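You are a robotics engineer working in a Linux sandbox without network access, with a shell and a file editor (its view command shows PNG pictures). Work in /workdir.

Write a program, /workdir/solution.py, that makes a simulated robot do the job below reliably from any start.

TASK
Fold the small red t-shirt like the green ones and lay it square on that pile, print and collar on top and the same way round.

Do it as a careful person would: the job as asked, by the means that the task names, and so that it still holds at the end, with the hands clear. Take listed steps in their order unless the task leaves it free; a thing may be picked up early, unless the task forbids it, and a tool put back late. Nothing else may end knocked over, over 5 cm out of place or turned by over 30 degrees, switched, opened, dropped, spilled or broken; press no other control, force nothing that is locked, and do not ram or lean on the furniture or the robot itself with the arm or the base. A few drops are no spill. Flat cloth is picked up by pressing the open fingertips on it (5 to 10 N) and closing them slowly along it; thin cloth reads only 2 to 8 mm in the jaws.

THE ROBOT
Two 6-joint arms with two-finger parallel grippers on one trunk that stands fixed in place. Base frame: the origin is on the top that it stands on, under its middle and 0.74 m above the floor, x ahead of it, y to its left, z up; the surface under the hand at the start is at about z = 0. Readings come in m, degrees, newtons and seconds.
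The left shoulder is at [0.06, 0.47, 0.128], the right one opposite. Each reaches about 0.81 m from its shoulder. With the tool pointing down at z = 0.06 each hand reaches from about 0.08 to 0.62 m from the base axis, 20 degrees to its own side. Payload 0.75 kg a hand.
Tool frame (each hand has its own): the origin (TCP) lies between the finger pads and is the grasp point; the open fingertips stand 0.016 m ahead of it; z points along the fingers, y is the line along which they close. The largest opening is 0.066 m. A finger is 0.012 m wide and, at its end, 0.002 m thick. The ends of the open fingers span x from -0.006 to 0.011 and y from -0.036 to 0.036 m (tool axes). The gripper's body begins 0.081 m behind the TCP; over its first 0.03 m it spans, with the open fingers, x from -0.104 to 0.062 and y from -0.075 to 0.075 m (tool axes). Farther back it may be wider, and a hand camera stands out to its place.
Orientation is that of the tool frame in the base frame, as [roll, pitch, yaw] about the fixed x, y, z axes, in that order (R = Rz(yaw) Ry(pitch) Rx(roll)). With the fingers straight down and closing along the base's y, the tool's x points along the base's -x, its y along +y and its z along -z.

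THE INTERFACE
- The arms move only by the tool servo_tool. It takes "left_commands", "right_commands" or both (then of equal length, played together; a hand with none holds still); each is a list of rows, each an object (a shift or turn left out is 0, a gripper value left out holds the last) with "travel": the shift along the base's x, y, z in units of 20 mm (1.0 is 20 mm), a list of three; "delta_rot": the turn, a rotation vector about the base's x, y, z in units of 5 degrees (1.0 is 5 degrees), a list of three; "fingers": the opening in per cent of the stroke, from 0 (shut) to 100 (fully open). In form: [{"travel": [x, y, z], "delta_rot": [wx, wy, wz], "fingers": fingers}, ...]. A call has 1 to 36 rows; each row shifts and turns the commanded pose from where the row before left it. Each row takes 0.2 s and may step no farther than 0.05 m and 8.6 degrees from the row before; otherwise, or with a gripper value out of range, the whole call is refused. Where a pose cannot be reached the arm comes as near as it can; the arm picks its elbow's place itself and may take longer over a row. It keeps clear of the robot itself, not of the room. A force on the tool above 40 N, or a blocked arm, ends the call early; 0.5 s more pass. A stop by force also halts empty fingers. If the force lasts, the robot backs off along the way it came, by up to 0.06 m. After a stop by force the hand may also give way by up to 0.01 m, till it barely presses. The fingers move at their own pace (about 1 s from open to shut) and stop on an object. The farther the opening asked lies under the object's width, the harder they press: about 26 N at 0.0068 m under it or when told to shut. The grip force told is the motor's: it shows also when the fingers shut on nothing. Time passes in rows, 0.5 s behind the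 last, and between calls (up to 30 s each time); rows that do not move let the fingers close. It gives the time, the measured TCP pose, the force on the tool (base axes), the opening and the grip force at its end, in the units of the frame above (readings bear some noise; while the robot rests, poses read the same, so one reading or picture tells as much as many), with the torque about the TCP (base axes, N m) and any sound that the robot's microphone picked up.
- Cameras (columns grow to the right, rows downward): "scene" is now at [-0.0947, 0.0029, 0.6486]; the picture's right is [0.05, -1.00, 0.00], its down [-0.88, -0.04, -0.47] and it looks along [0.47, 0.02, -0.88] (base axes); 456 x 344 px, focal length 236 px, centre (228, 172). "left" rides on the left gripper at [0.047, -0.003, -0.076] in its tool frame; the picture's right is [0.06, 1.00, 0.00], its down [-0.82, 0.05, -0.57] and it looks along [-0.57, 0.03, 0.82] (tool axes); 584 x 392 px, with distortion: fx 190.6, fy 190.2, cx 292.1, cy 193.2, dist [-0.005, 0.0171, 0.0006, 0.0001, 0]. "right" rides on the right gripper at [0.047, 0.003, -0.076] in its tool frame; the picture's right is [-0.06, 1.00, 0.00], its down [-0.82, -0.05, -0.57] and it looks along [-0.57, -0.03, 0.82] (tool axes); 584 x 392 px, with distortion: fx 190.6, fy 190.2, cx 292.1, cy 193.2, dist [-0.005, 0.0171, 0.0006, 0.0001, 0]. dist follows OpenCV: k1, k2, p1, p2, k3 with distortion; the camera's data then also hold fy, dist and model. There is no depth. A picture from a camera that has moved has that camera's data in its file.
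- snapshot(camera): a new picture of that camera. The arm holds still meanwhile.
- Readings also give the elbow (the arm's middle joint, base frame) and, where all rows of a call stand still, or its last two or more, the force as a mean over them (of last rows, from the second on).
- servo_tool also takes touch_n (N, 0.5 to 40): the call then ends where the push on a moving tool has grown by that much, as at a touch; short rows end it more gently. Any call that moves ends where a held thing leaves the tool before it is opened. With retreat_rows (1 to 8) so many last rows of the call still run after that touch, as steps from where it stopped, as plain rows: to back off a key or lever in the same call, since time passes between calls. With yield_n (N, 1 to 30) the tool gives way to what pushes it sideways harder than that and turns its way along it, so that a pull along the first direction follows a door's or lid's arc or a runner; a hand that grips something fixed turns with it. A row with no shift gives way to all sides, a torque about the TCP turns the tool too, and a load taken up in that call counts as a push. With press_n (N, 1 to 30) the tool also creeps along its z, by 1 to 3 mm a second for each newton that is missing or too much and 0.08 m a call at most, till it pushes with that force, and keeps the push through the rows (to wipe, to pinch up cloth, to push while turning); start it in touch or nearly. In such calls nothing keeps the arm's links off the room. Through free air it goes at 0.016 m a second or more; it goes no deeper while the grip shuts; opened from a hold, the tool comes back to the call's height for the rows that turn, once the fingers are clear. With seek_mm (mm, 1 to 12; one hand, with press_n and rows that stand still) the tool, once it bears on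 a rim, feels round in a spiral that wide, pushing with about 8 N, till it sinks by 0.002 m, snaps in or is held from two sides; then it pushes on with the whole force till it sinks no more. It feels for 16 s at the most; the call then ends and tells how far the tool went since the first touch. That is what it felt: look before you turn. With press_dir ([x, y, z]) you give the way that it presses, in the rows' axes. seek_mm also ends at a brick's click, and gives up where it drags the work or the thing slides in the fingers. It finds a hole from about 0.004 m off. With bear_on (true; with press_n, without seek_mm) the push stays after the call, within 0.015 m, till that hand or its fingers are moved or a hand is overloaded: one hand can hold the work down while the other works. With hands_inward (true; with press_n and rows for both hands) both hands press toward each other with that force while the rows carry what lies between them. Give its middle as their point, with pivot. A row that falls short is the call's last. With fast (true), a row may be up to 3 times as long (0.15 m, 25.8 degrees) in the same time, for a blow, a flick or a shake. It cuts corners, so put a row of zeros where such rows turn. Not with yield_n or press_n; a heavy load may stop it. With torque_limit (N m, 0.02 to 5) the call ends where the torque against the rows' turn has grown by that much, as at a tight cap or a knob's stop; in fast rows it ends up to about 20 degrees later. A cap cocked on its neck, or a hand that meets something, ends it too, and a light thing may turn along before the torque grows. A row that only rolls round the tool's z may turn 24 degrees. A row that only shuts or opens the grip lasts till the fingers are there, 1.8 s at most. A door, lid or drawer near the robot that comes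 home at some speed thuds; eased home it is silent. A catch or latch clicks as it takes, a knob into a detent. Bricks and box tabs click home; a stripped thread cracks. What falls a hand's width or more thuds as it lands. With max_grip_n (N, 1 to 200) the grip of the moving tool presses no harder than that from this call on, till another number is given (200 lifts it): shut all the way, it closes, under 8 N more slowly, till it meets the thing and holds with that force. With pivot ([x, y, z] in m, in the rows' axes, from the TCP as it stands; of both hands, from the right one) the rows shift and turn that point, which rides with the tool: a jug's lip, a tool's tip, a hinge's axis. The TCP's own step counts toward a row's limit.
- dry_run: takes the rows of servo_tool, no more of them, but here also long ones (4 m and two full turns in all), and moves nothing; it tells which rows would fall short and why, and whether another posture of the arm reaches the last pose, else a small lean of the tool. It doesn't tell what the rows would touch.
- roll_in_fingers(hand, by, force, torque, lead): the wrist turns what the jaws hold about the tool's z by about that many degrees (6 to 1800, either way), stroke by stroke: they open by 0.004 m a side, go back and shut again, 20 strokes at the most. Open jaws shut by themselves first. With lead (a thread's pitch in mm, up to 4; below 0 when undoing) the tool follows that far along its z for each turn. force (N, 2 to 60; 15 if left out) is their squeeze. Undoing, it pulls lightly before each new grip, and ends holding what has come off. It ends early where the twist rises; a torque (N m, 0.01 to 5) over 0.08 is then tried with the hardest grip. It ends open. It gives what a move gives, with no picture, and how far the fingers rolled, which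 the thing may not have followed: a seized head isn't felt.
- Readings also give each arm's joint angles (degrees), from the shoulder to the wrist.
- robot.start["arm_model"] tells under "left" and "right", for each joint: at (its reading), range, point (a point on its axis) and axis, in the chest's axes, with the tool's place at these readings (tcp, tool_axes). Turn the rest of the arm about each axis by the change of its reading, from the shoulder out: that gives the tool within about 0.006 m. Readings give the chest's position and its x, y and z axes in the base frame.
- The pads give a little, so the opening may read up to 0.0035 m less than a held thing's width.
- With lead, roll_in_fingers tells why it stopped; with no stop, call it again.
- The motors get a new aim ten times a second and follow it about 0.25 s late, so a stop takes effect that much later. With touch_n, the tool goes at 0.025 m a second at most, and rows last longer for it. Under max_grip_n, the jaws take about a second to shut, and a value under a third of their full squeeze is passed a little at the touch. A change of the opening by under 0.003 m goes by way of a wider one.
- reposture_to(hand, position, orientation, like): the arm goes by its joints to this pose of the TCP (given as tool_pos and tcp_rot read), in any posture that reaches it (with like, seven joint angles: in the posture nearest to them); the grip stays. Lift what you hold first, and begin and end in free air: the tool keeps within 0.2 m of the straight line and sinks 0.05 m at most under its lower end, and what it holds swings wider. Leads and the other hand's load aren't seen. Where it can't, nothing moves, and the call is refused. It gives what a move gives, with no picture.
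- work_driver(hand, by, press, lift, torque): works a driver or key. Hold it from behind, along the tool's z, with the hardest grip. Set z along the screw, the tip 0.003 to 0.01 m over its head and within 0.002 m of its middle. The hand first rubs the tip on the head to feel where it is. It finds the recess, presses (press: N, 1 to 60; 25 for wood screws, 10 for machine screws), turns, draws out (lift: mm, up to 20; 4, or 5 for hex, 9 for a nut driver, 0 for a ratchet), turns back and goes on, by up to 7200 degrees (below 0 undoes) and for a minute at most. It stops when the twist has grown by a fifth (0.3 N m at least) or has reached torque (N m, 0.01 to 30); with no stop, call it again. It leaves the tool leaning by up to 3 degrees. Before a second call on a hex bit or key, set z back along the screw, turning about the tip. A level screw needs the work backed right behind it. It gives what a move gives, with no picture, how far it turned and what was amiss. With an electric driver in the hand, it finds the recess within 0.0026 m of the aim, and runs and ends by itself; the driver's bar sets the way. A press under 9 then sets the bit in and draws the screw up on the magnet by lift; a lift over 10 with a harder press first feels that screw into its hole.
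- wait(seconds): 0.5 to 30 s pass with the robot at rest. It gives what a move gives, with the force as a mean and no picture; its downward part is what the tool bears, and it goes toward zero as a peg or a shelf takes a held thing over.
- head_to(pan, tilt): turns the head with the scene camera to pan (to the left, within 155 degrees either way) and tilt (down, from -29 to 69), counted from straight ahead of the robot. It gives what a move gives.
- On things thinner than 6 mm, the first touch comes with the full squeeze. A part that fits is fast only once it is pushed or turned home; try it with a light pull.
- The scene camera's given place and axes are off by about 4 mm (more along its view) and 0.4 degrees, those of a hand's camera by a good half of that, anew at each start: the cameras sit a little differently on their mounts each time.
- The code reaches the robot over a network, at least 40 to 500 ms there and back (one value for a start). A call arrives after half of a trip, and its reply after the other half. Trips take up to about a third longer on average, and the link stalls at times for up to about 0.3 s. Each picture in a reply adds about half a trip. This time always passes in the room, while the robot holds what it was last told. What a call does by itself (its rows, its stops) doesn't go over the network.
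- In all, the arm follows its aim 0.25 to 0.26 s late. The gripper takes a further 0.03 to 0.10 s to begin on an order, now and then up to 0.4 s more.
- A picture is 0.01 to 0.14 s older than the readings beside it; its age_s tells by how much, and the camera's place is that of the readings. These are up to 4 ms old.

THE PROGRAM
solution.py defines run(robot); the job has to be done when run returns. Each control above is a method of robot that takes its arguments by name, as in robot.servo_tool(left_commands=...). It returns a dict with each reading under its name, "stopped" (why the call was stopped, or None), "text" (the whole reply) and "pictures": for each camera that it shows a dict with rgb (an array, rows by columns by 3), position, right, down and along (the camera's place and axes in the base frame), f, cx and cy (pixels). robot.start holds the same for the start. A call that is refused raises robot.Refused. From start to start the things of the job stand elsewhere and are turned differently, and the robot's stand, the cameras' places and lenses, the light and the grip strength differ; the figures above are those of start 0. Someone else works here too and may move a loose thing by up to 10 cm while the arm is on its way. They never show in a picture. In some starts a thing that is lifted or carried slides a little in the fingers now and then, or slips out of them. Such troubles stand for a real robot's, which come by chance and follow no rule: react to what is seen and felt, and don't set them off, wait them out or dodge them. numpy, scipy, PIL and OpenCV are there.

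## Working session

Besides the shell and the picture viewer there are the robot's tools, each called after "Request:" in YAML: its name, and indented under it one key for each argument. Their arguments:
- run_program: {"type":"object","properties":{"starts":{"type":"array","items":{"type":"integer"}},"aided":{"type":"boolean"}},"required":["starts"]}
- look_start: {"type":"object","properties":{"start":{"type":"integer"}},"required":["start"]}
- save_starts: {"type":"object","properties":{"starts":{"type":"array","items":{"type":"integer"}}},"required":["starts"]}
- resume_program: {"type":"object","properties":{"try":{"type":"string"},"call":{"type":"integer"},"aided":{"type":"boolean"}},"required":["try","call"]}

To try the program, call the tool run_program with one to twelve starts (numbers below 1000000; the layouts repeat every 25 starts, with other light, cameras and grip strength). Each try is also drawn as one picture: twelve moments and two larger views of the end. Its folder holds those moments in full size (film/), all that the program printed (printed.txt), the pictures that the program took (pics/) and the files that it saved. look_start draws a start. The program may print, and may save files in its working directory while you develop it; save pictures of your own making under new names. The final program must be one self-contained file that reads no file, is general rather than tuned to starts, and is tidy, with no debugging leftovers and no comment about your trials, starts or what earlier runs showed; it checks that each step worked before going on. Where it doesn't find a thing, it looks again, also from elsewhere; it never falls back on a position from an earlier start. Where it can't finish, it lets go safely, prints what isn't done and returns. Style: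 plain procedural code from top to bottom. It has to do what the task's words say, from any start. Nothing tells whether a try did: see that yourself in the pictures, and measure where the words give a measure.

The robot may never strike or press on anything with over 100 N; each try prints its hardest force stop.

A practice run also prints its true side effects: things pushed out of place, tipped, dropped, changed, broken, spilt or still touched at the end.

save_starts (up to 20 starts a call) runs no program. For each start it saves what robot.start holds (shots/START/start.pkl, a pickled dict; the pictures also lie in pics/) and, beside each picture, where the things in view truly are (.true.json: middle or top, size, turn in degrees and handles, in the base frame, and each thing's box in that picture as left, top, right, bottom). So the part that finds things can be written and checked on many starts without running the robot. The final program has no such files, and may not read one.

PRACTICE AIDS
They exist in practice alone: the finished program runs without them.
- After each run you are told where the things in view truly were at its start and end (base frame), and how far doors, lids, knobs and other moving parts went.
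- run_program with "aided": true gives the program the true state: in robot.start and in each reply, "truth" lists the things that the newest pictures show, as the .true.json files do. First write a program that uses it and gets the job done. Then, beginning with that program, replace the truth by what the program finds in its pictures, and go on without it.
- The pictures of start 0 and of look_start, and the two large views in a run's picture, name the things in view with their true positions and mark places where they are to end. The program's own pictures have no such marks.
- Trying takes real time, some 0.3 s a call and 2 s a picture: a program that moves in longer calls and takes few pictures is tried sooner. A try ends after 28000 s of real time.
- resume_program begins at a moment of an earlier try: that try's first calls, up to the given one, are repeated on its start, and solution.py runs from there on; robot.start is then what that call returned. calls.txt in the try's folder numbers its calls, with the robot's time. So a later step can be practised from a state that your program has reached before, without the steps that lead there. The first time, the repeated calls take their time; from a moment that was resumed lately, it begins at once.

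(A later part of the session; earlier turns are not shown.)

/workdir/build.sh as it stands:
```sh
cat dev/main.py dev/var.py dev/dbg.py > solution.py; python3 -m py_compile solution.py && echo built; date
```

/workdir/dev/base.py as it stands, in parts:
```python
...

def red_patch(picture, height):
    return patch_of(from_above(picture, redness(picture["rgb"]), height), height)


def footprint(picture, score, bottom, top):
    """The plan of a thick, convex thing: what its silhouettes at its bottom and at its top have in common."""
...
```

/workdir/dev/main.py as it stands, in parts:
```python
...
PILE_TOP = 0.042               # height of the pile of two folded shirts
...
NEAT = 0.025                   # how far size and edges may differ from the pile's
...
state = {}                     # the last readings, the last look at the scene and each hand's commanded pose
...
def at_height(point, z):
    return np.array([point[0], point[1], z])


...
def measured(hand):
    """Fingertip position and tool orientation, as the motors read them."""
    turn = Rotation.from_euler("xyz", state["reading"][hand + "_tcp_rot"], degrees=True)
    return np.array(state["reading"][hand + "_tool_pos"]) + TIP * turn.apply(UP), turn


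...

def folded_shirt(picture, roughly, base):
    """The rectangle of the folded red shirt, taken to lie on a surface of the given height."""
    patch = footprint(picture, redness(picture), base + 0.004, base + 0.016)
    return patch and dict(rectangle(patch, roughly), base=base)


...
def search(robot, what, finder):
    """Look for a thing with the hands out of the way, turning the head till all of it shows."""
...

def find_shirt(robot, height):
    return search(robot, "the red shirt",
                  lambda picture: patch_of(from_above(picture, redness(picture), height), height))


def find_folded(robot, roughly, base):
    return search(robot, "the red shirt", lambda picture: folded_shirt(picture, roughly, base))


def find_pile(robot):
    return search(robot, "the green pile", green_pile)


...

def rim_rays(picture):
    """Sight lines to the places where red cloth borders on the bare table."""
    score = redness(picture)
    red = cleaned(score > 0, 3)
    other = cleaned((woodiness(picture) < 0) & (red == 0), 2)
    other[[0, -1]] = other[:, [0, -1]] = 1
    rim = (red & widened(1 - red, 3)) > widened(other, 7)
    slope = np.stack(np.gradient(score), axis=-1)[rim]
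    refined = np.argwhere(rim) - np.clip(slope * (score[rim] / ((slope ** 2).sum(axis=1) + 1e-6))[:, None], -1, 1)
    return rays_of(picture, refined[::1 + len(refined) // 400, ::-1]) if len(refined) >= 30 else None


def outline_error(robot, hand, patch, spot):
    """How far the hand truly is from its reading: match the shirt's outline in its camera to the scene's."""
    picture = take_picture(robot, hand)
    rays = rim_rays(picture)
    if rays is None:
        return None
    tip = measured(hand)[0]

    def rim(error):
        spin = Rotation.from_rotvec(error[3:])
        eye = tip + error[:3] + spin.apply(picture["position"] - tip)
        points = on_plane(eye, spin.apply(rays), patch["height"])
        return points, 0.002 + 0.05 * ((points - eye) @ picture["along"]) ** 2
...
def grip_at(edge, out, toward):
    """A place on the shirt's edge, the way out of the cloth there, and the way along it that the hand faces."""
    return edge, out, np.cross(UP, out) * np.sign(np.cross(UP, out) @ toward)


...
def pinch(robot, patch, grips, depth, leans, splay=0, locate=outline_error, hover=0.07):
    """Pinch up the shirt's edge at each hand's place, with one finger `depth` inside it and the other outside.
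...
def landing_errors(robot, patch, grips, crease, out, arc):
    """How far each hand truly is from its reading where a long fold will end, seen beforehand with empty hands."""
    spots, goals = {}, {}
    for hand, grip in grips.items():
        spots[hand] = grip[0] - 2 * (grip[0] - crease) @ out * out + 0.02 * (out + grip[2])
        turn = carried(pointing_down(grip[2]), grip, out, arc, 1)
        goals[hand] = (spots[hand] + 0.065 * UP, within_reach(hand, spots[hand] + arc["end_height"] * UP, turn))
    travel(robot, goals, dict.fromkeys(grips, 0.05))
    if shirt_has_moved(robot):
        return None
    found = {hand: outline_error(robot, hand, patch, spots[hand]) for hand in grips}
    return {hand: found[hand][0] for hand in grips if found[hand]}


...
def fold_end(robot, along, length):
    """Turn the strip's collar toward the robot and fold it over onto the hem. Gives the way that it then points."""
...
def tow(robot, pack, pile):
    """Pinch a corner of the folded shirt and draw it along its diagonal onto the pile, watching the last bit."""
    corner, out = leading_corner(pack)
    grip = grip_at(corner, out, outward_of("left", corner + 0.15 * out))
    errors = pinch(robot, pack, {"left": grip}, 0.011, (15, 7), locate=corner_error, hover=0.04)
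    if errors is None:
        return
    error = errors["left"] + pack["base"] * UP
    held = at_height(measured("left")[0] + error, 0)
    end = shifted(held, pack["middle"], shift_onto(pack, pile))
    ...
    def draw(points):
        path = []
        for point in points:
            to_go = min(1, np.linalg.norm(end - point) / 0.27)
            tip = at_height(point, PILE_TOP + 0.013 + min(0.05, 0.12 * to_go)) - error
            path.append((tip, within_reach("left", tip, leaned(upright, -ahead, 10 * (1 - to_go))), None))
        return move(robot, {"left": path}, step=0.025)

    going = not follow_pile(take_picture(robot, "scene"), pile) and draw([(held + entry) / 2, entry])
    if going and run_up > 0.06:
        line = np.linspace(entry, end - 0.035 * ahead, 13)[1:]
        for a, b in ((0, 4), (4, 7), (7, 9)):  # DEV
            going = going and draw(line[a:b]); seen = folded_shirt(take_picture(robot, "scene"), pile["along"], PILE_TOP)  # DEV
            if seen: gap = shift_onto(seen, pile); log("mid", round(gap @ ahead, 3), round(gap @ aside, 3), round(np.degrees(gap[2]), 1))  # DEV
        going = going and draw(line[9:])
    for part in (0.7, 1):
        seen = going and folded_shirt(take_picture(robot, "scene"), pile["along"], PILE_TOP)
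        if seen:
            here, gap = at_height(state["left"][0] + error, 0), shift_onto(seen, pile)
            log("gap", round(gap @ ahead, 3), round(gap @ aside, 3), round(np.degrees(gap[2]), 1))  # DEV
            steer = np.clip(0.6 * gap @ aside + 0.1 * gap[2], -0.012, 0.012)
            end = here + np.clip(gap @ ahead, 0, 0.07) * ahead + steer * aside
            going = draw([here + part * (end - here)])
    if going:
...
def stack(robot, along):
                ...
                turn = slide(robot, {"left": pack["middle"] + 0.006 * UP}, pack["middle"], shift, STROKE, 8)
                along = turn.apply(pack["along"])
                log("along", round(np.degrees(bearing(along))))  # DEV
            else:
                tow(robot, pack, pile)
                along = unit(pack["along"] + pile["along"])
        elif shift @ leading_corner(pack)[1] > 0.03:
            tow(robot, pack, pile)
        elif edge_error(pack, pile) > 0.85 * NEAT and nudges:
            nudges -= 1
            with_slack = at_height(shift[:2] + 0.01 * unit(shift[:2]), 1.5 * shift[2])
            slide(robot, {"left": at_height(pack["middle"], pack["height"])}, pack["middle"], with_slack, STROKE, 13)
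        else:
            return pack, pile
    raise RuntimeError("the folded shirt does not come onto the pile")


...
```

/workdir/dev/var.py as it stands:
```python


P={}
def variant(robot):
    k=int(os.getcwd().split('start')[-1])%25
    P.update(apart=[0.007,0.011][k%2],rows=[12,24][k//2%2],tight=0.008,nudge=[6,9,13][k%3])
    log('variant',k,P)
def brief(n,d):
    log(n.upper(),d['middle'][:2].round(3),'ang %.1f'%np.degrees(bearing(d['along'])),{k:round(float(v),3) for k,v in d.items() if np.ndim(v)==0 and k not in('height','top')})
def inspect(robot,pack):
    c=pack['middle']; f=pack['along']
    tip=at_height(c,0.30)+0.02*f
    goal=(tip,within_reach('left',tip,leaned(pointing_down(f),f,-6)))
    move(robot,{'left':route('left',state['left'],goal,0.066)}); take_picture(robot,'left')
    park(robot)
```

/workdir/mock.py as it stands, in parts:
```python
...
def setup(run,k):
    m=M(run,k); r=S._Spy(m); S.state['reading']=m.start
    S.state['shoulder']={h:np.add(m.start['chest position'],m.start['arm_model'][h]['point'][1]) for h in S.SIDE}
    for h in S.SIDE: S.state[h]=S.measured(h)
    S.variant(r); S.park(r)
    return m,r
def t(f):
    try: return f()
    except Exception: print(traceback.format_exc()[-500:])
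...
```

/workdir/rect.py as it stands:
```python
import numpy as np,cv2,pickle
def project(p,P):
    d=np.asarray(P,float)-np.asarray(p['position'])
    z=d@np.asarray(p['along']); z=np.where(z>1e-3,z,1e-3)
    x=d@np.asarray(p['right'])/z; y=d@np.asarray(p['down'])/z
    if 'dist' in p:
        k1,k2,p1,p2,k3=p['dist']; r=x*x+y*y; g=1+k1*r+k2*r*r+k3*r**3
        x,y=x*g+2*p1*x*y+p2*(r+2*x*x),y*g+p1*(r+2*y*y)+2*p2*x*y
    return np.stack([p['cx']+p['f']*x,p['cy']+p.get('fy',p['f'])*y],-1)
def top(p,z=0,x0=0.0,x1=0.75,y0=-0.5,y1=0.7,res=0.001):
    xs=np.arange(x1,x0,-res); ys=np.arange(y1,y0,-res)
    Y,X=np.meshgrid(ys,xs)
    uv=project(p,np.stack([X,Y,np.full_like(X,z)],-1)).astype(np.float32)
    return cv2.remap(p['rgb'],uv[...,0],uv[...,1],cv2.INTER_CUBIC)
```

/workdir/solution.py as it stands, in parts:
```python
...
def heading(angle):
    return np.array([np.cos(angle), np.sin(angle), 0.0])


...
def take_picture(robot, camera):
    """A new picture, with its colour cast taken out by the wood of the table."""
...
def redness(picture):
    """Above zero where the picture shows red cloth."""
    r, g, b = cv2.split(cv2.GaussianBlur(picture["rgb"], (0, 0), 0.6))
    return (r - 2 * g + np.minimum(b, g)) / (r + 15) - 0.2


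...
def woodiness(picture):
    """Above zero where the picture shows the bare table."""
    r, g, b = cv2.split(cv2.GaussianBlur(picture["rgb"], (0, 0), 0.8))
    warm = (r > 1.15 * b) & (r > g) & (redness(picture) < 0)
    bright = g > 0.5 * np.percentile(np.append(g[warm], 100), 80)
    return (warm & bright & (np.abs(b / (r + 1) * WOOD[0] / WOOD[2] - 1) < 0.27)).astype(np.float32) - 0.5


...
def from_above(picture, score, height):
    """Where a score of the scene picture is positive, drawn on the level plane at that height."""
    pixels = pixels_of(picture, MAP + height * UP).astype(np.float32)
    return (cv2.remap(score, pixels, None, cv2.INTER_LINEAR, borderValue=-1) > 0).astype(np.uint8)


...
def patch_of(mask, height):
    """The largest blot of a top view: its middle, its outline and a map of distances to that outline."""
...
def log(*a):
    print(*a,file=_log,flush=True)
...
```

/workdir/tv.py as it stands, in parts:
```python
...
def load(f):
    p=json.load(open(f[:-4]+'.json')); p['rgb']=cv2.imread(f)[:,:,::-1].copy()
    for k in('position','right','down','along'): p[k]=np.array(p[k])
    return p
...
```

View /workdir/pics/m.png

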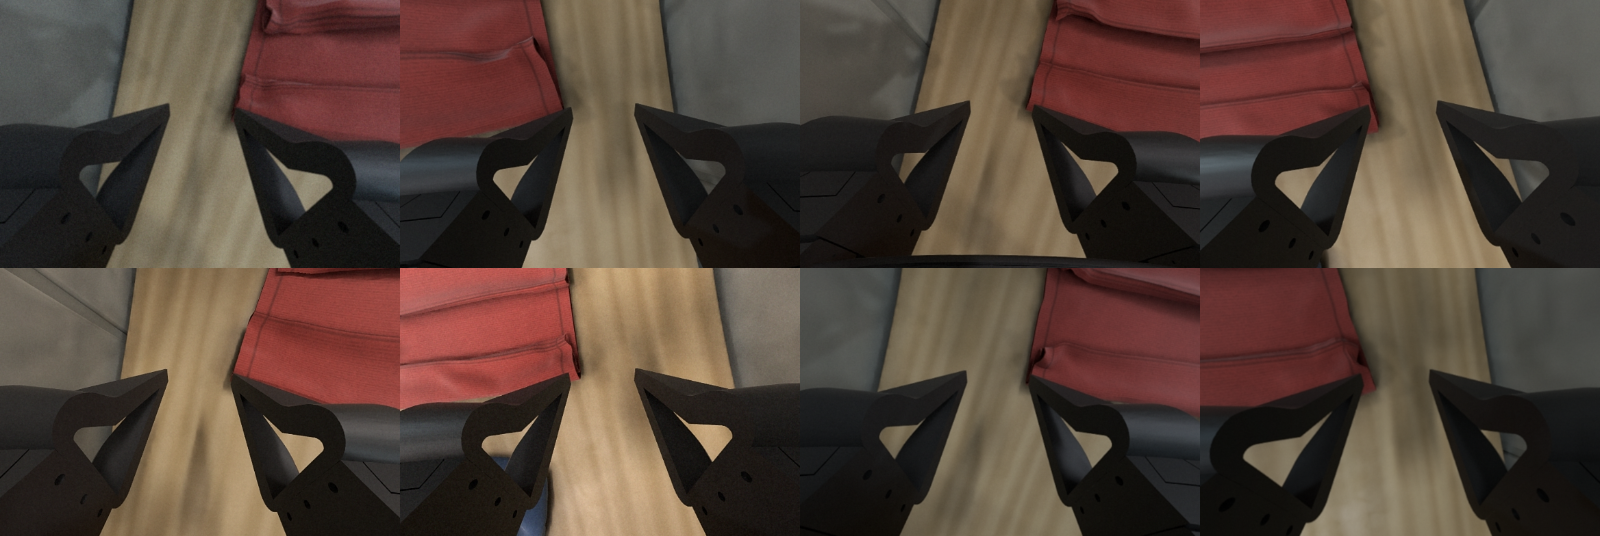

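```bash
cd /workdir; cat > /tmp/a.py <<'E'
import os,sys,re,pickle,cv2,numpy as np
os.chdir('/tmp/m_start1'); sys.path.insert(0,'/workdir')
import solution as S
ims=[]
class Rb:
    def snapshot(s,camera): return {'pictures':{camera:s.p}}
rb=Rb()
def wb(p): rb.p=p; return S.take_picture(rb,'x')
for s,n in ((176,65),(178,77),(183,66),(183,67)):
    R={r[0]:r for r in pickle.load(open(f'/workdir/runs/026_start{s}/rec.pkl','rb'))}
    p=wb(R[n][2]); i=np.dstack([0*S.redness(p),S.woodiness(p)>0,S.redness(p)>0]).astype(np.uint8)*200
    ims.append(cv2.resize(i,(400,268)))
top=np.hstack(ims); ims=[]
from rect import top as tp
for s in range(175,187):
    d=f'/workdir/runs/026_start{s}'; L=open(d+'/log.txt').read().split('\n'); R={r[0]:r for r in pickle.load(open(d+'/rec.pkl','rb'))}
    pl=[l for l in L if l.startswith('PILE')][-1]; m=np.array([*map(float,pl.split('[')[1].split(']')[0].split()),0]); a=np.radians(float(pl.split('ang')[1].split()[0]))
    ahead=S.heading(a+S.TOW_BEARING); aside=np.cross(S.UP,ahead)
    c=[int(L[k-1].split()[0][1:]) for k,l in enumerate(L) if l.startswith(('mid','gap'))]
    k=[k for k,l in enumerate(L) if l.startswith('END')][0]; c.append(int([l for l in L[:k] if 'snapshot' in l][-1].split()[0][1:]))
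    out=[]
    for n in c:
        p=wb(R[n][2]); pa=S.patch_of(S.from_above(p,S.redness(p),0.04),0.04); o=pa['outline']-m
        T=[t for t in R[n][4] if 'red' in t['name']]; cen=(np.array(T[0]['centre'])-m)@aside if T else np.nan
        out.append('%3.0f %3.0f %3.0f'%(1e3*(o@aside).max(),1e3*(pa['middle']-m)@aside,1e3*cen))
        if s in(180,183) and n in c[:4]: ims.append(cv2.resize(np.clip(tp(R[n][2],0.04,m[0]-.2,m[0]+.33,m[1]-.33,m[1]+.2,res=.53/400)[:,:,::-1]*1.3,0,255).astype(np.uint8),(400,400)))
    print(s,' | '.join(out),[l for l in L if l.startswith('off')][0])
cv2.imwrite('/workdir/pics/m.png',np.vstack([top,np.hstack(ims[:4]),np.hstack(ims[4:])]))
E
python3 /tmp/a.py
```

```text
175 150  17  16 | 146   7  15 | 145   1  17 | 137  -8  18 | 131 -11  15 | 126 -14  14 off [ 0.003 -0.001  0.01 ] 0.004
176 135  12  11 | 135   2  11 | 130  -9  12 | 121 -17  13 | 121 -17  14 | 121 -17  13 off [-0.001 -0.001 -0.001] 0.001
177 140  19   5 | 134  13   4 | 132   4   5 | 124 -11   5 | 122 -11   5 | 119 -14   4 off [-0.001 -0.002 -0.024] 0.004
178 157  32  26 | 153  25  27 | 153  14  26 | 146   6  27 | 143   6  27 | 146   7  27 off [0.01  0.018 0.096] 0.023
179 153  14   6 | 149   9   6 | 148   1   7 | 143  -7   8 | 139 -10   7 | 128 -17   3 off [-0.002 -0.    -0.035] 0.005
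180 146  27  33 | 143  19  35 | 145  11  37 | 142   9  37 | 145  10  38 | 147  10  37 off [0.011 0.018 0.107] 0.025
181 139  19  13 | 134  14  13 | 135   5  15 | 131  -3  16 | 132  -4  17 | 128  -4  17 off [0.007 0.007 0.068] 0.013
182 151  15   9 | 148  11  13 | 146   1  16 | 141 -10  17 | 140  -9  19 | 139 -10  19 off [ 0.004  0.004 -0.019] 0.006
183 137   6  13 | 130   1  13 | 127  -8  15 | 126 -13  14 | 125 -14  15 | 122 -15  14 off [-0.002  0.002 -0.02 ] 0.004
184 139  11   6 | 128   2   3 | 122 -10   2 | 117 -19   1 | 118 -20   0 | 114 -20  -0 off [-0.008 -0.008 -0.084] 0.015
185 163  41  33 | 160  34  27 | 159  23  27 | 152  13  27 | 148  13  26 | 145  11  24 off [0.008 0.019 0.156] 0.031
186 151  15  10 | 144   8   9 | 139   2   9 | 133  -9   8 | 131 -11   8 | 124 -16   7 off [-0.003 -0.005  0.041] 0.009
```

View /workdir/pics/m.png

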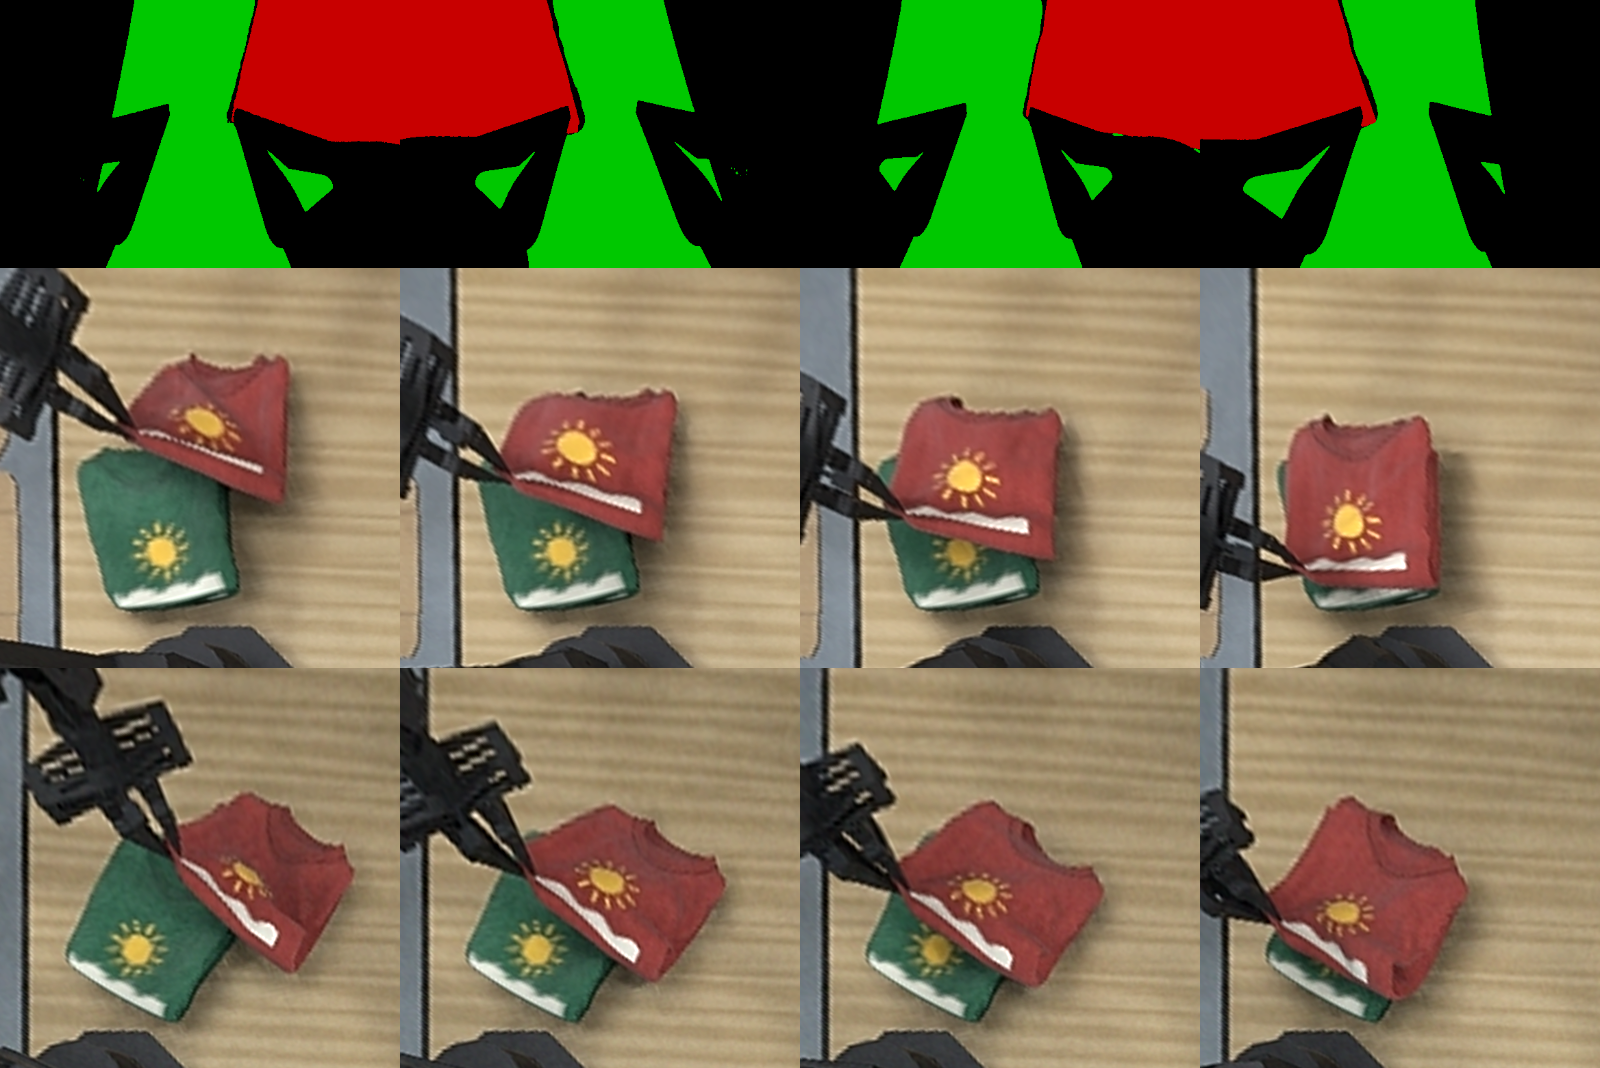

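```bash
cd /workdir; python3 iv.py 6 026
```

```text
(no output)
```

View /workdir/pics/m.png

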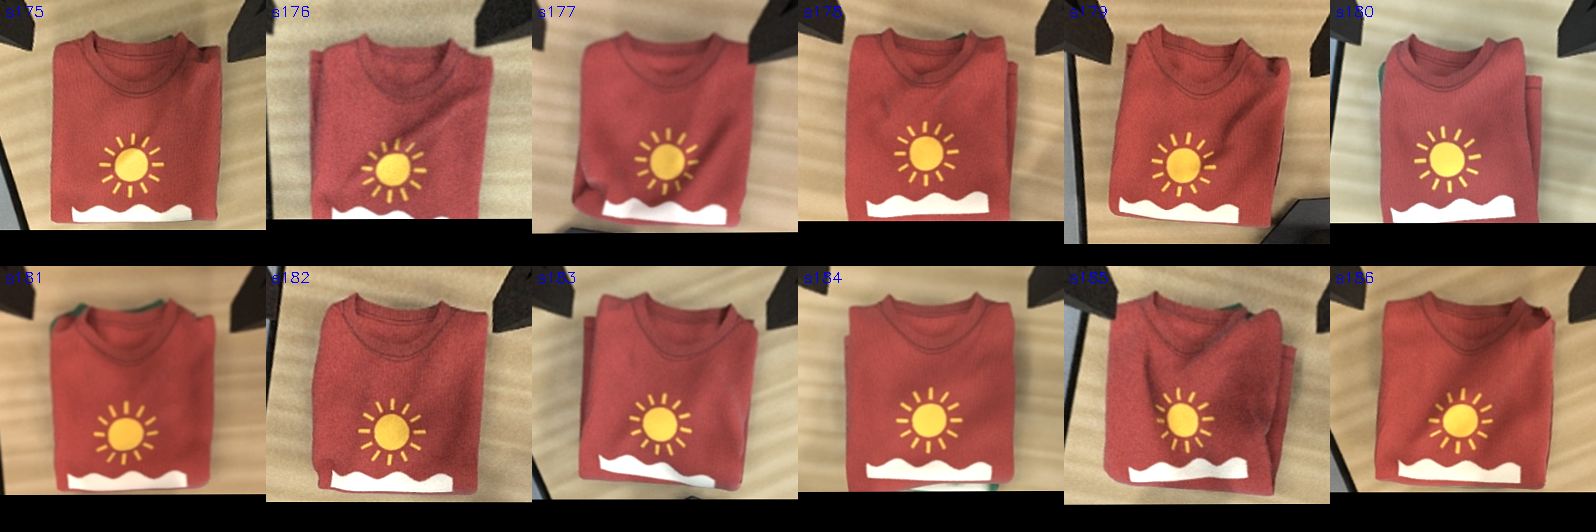

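```bash
cd /workdir; python3 - <<'E'
s=open('dev/main.py').read()
def rep(a,b):
    global s
    assert s.count(a)==1,(a,s.count(a))
    s=s.replace(a,b)
rep('''def rim_rays(picture):
    """Sight lines to the places where red cloth borders on the bare table."""''','''def rim_rays(picture, shadow):
    """Sight lines to where red cloth borders on the bare table, or on a shadow less than so many pixels wide."""''')
rep('& (red == 0), 2)','& (red == 0), shadow)')
rep('''    picture = take_picture(robot, hand)
    rays = rim_rays(picture)''','''    picture = take_picture(robot, hand)
    rays = rim_rays(picture, 9)''')
rep('''    rays = rim_rays(picture)
''','''    rays = rim_rays(picture, 2)
''')
rep('+ 0.02 * (out + grip[2])','+ 0.06 * grip_at(grip[0], out, grip[2])[2]')
a=s.index('    if going and run_up > 0.06:'); b=s.index('    for part in (0.7, 1):')
s=s[:a]+'''    steer = 0
    for to_go in (0.21, 0.165, 0.12, 0.075):
        if going and run_up > to_go + 0.02:
            going = draw([end - to_go * ahead + steer * aside])
            seen = red_patch(take_picture(robot, "scene"), PILE_TOP + 0.016 - 0.18 * to_go)
            if seen:
                log("mid", round((seen["middle"] - pile["middle"]) @ aside, 3), round(steer, 3))  # DEV
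                steer = np.clip(steer - 2 * (seen["middle"] - pile["middle"]) @ aside, -0.035, 0.035)
    if going and run_up > 0.06:
        going = draw([end - 0.035 * ahead + 0.2 * steer * aside])
'''+s[b:]
rep('''def find_shirt(robot, height):
    return search(robot, "the red shirt",
                  lambda picture: patch_of(from_above(picture, redness(picture), height), height))
''','''def find_shirt(robot, height):
    return search(robot, "the red shirt", lambda picture: red_patch(picture, height))
''')
rep('''def folded_shirt(''','''def red_patch(picture, height):
    return patch_of(from_above(picture, redness(picture), height), height)


def folded_shirt(''')
rep('onto the pile, watching the last bit."""','onto the pile, steering by sight."""')
rep('0.85 * NEAT','0.9 * NEAT')
open('dev/main.py','w').write(s)
E
sh build.sh; cat > /tmp/a.py <<'E'
import os,sys,re,pickle,cv2,numpy as np
os.chdir('/tmp/m_start1'); sys.path.insert(0,'/workdir')
import solution as S
class Rb:
    def snapshot(s,camera): return {'pictures':{camera:s.p}}
rb=Rb(); rr=S.rim_rays; D=[]
def wb(p): rb.p=p; return S.take_picture(rb,'x')
for s in range(175,187):
    R=pickle.load(open(f'/workdir/runs/025_start{s}/rec.pkl','rb')); n=0; row=[]
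    for r in R:
        if r[1]=='scene' and r[3]['left_tool_pos'][2]>0.27: sc=r[2]
        if r[1]!='scene' and n<6:
            pa=S.red_patch(wb(sc),[.002,.003,.005][n//2]); n+=1; S.state['reading']=r[3]; tip,turn=S.measured(r[1]); spot=S.at_height(tip+0.07*turn.apply(S.UP),0.003); e=[]
            for k in (2,9):
                S.rim_rays=lambda p,_:rr(p,k); rb.p=r[2]; f=S.outline_error(rb,r[1],pa,spot); e.append(np.r_[f[0]*1e3,f[1].as_rotvec(degrees=True)])
            row.append(e[1]-e[0])
    D.append(row)
D=np.array(D); np.set_printoptions(precision=1,suppress=True); print(D.mean(0)); print(np.abs(D).max(0))
E
python3 /tmp/a.py; python3 - <<'E'
import sys; sys.path.insert(0,'/workdir')
from mock import *
m,r=setup('013',5); ideal=lambda *a:(np.zeros(3),Ro.identity()); S.corner_error=ideal; S.outline_error=ideal; S.pinch.__defaults__=(0,ideal,0.07)
k=[k for k,v in m.R.items() if v[1]=='scene' and v[3]['left_tool_pos'][2]>0.27]
m.seq=[k[7],k[7],k[8]]; print(t(lambda:S.fold_end(r,S.heading(np.pi),0.21)))
S.state['reading']=m.r; m.seq=[106]; t(lambda:S.tow(r,S.find_folded(r,S.heading(0),0),S.find_pile(r)))
E
sed -n 8p /tmp/m_start1/log.txt; tail -22 /tmp/m_start1/log.txt | grep -v snapshot | cut -c1-70
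```

```text
built
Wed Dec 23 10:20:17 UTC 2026
[[-0.1  0.   0.  -0.  -0.  -0. ]
 [ 0.  -0.1  0.1 -0.   0.   0. ]
 [ 0.3  0.3  0.1 -0.  -0.1  0.1]
 [-0.1  0.1  0.6  0.  -0.1  0. ]
 [ 0.2  0.4 -1.2  0.1 -0.   0.2]
 [ 0.3 -0.6 -1.4 -0.1 -0.   0.5]]
[[0.3 0.1 0.3 0.1 0.3 0. ]
 [0.4 1.6 0.5 0.1 0.1 0.1]
 [3.  3.1 2.4 0.4 0.4 1.5]
 [0.3 0.3 2.  0.3 0.3 0.2]
 [2.  1.3 5.1 1.  0.8 1.8]
 [1.4 2.4 4.7 0.5 0.4 2.4]]
[ 0.99926239 -0.03840157 -0.        ]
#6 servo_tool t=0.0 real=0 | l n=18 tip [615 150  70] lag [0 0 0] F [0, 0, 0] w 50.0 | r n=18 tip [ 615 -113   70] lag [0 0 0] F [0, 0, 0] w 50.0 
pile strays 0
#38 servo_tool t=0.0 real=0 | l n=7 tip [443 462  98] lag [0 0 0] F [0
#39 servo_tool t=0.0 real=0 | l n=3 tip [390 489  98] lag [0 0 0] F [0
mid 0.052 0
#41 servo_tool t=0.0 real=0 | l n=3 tip [366 541  98] lag [0 0 0] F [0
mid 0.059 -0.035
#43 servo_tool t=0.0 real=0 | l n=2 tip [326 561  98] lag [0 0 0] F [0
mid 0.067 -0.035
#45 servo_tool t=0.0 real=0 | l n=2 tip [286 582  85] lag [0 0 0] F [0
mid 0.074 -0.035
#47 servo_tool t=0.0 real=0 | l n=3 tip [237 575  64] lag [0 0 0] F [0
gap 0.292 -0.082 0.8
#49 servo_tool t=0.0 real=0 | l n=3 tip [197 605  57] lag [0 0 0] F [0
gap 0.292 -0.082 0.8
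#51 servo_tool t=0.0 real=1 | l n=3 tip [141 648  48] lag [0 0 0] F [0
#52 servo_tool t=0.0 real=1 | l n=7 tip [131 653 110] lag [0 0 0] F [0
```

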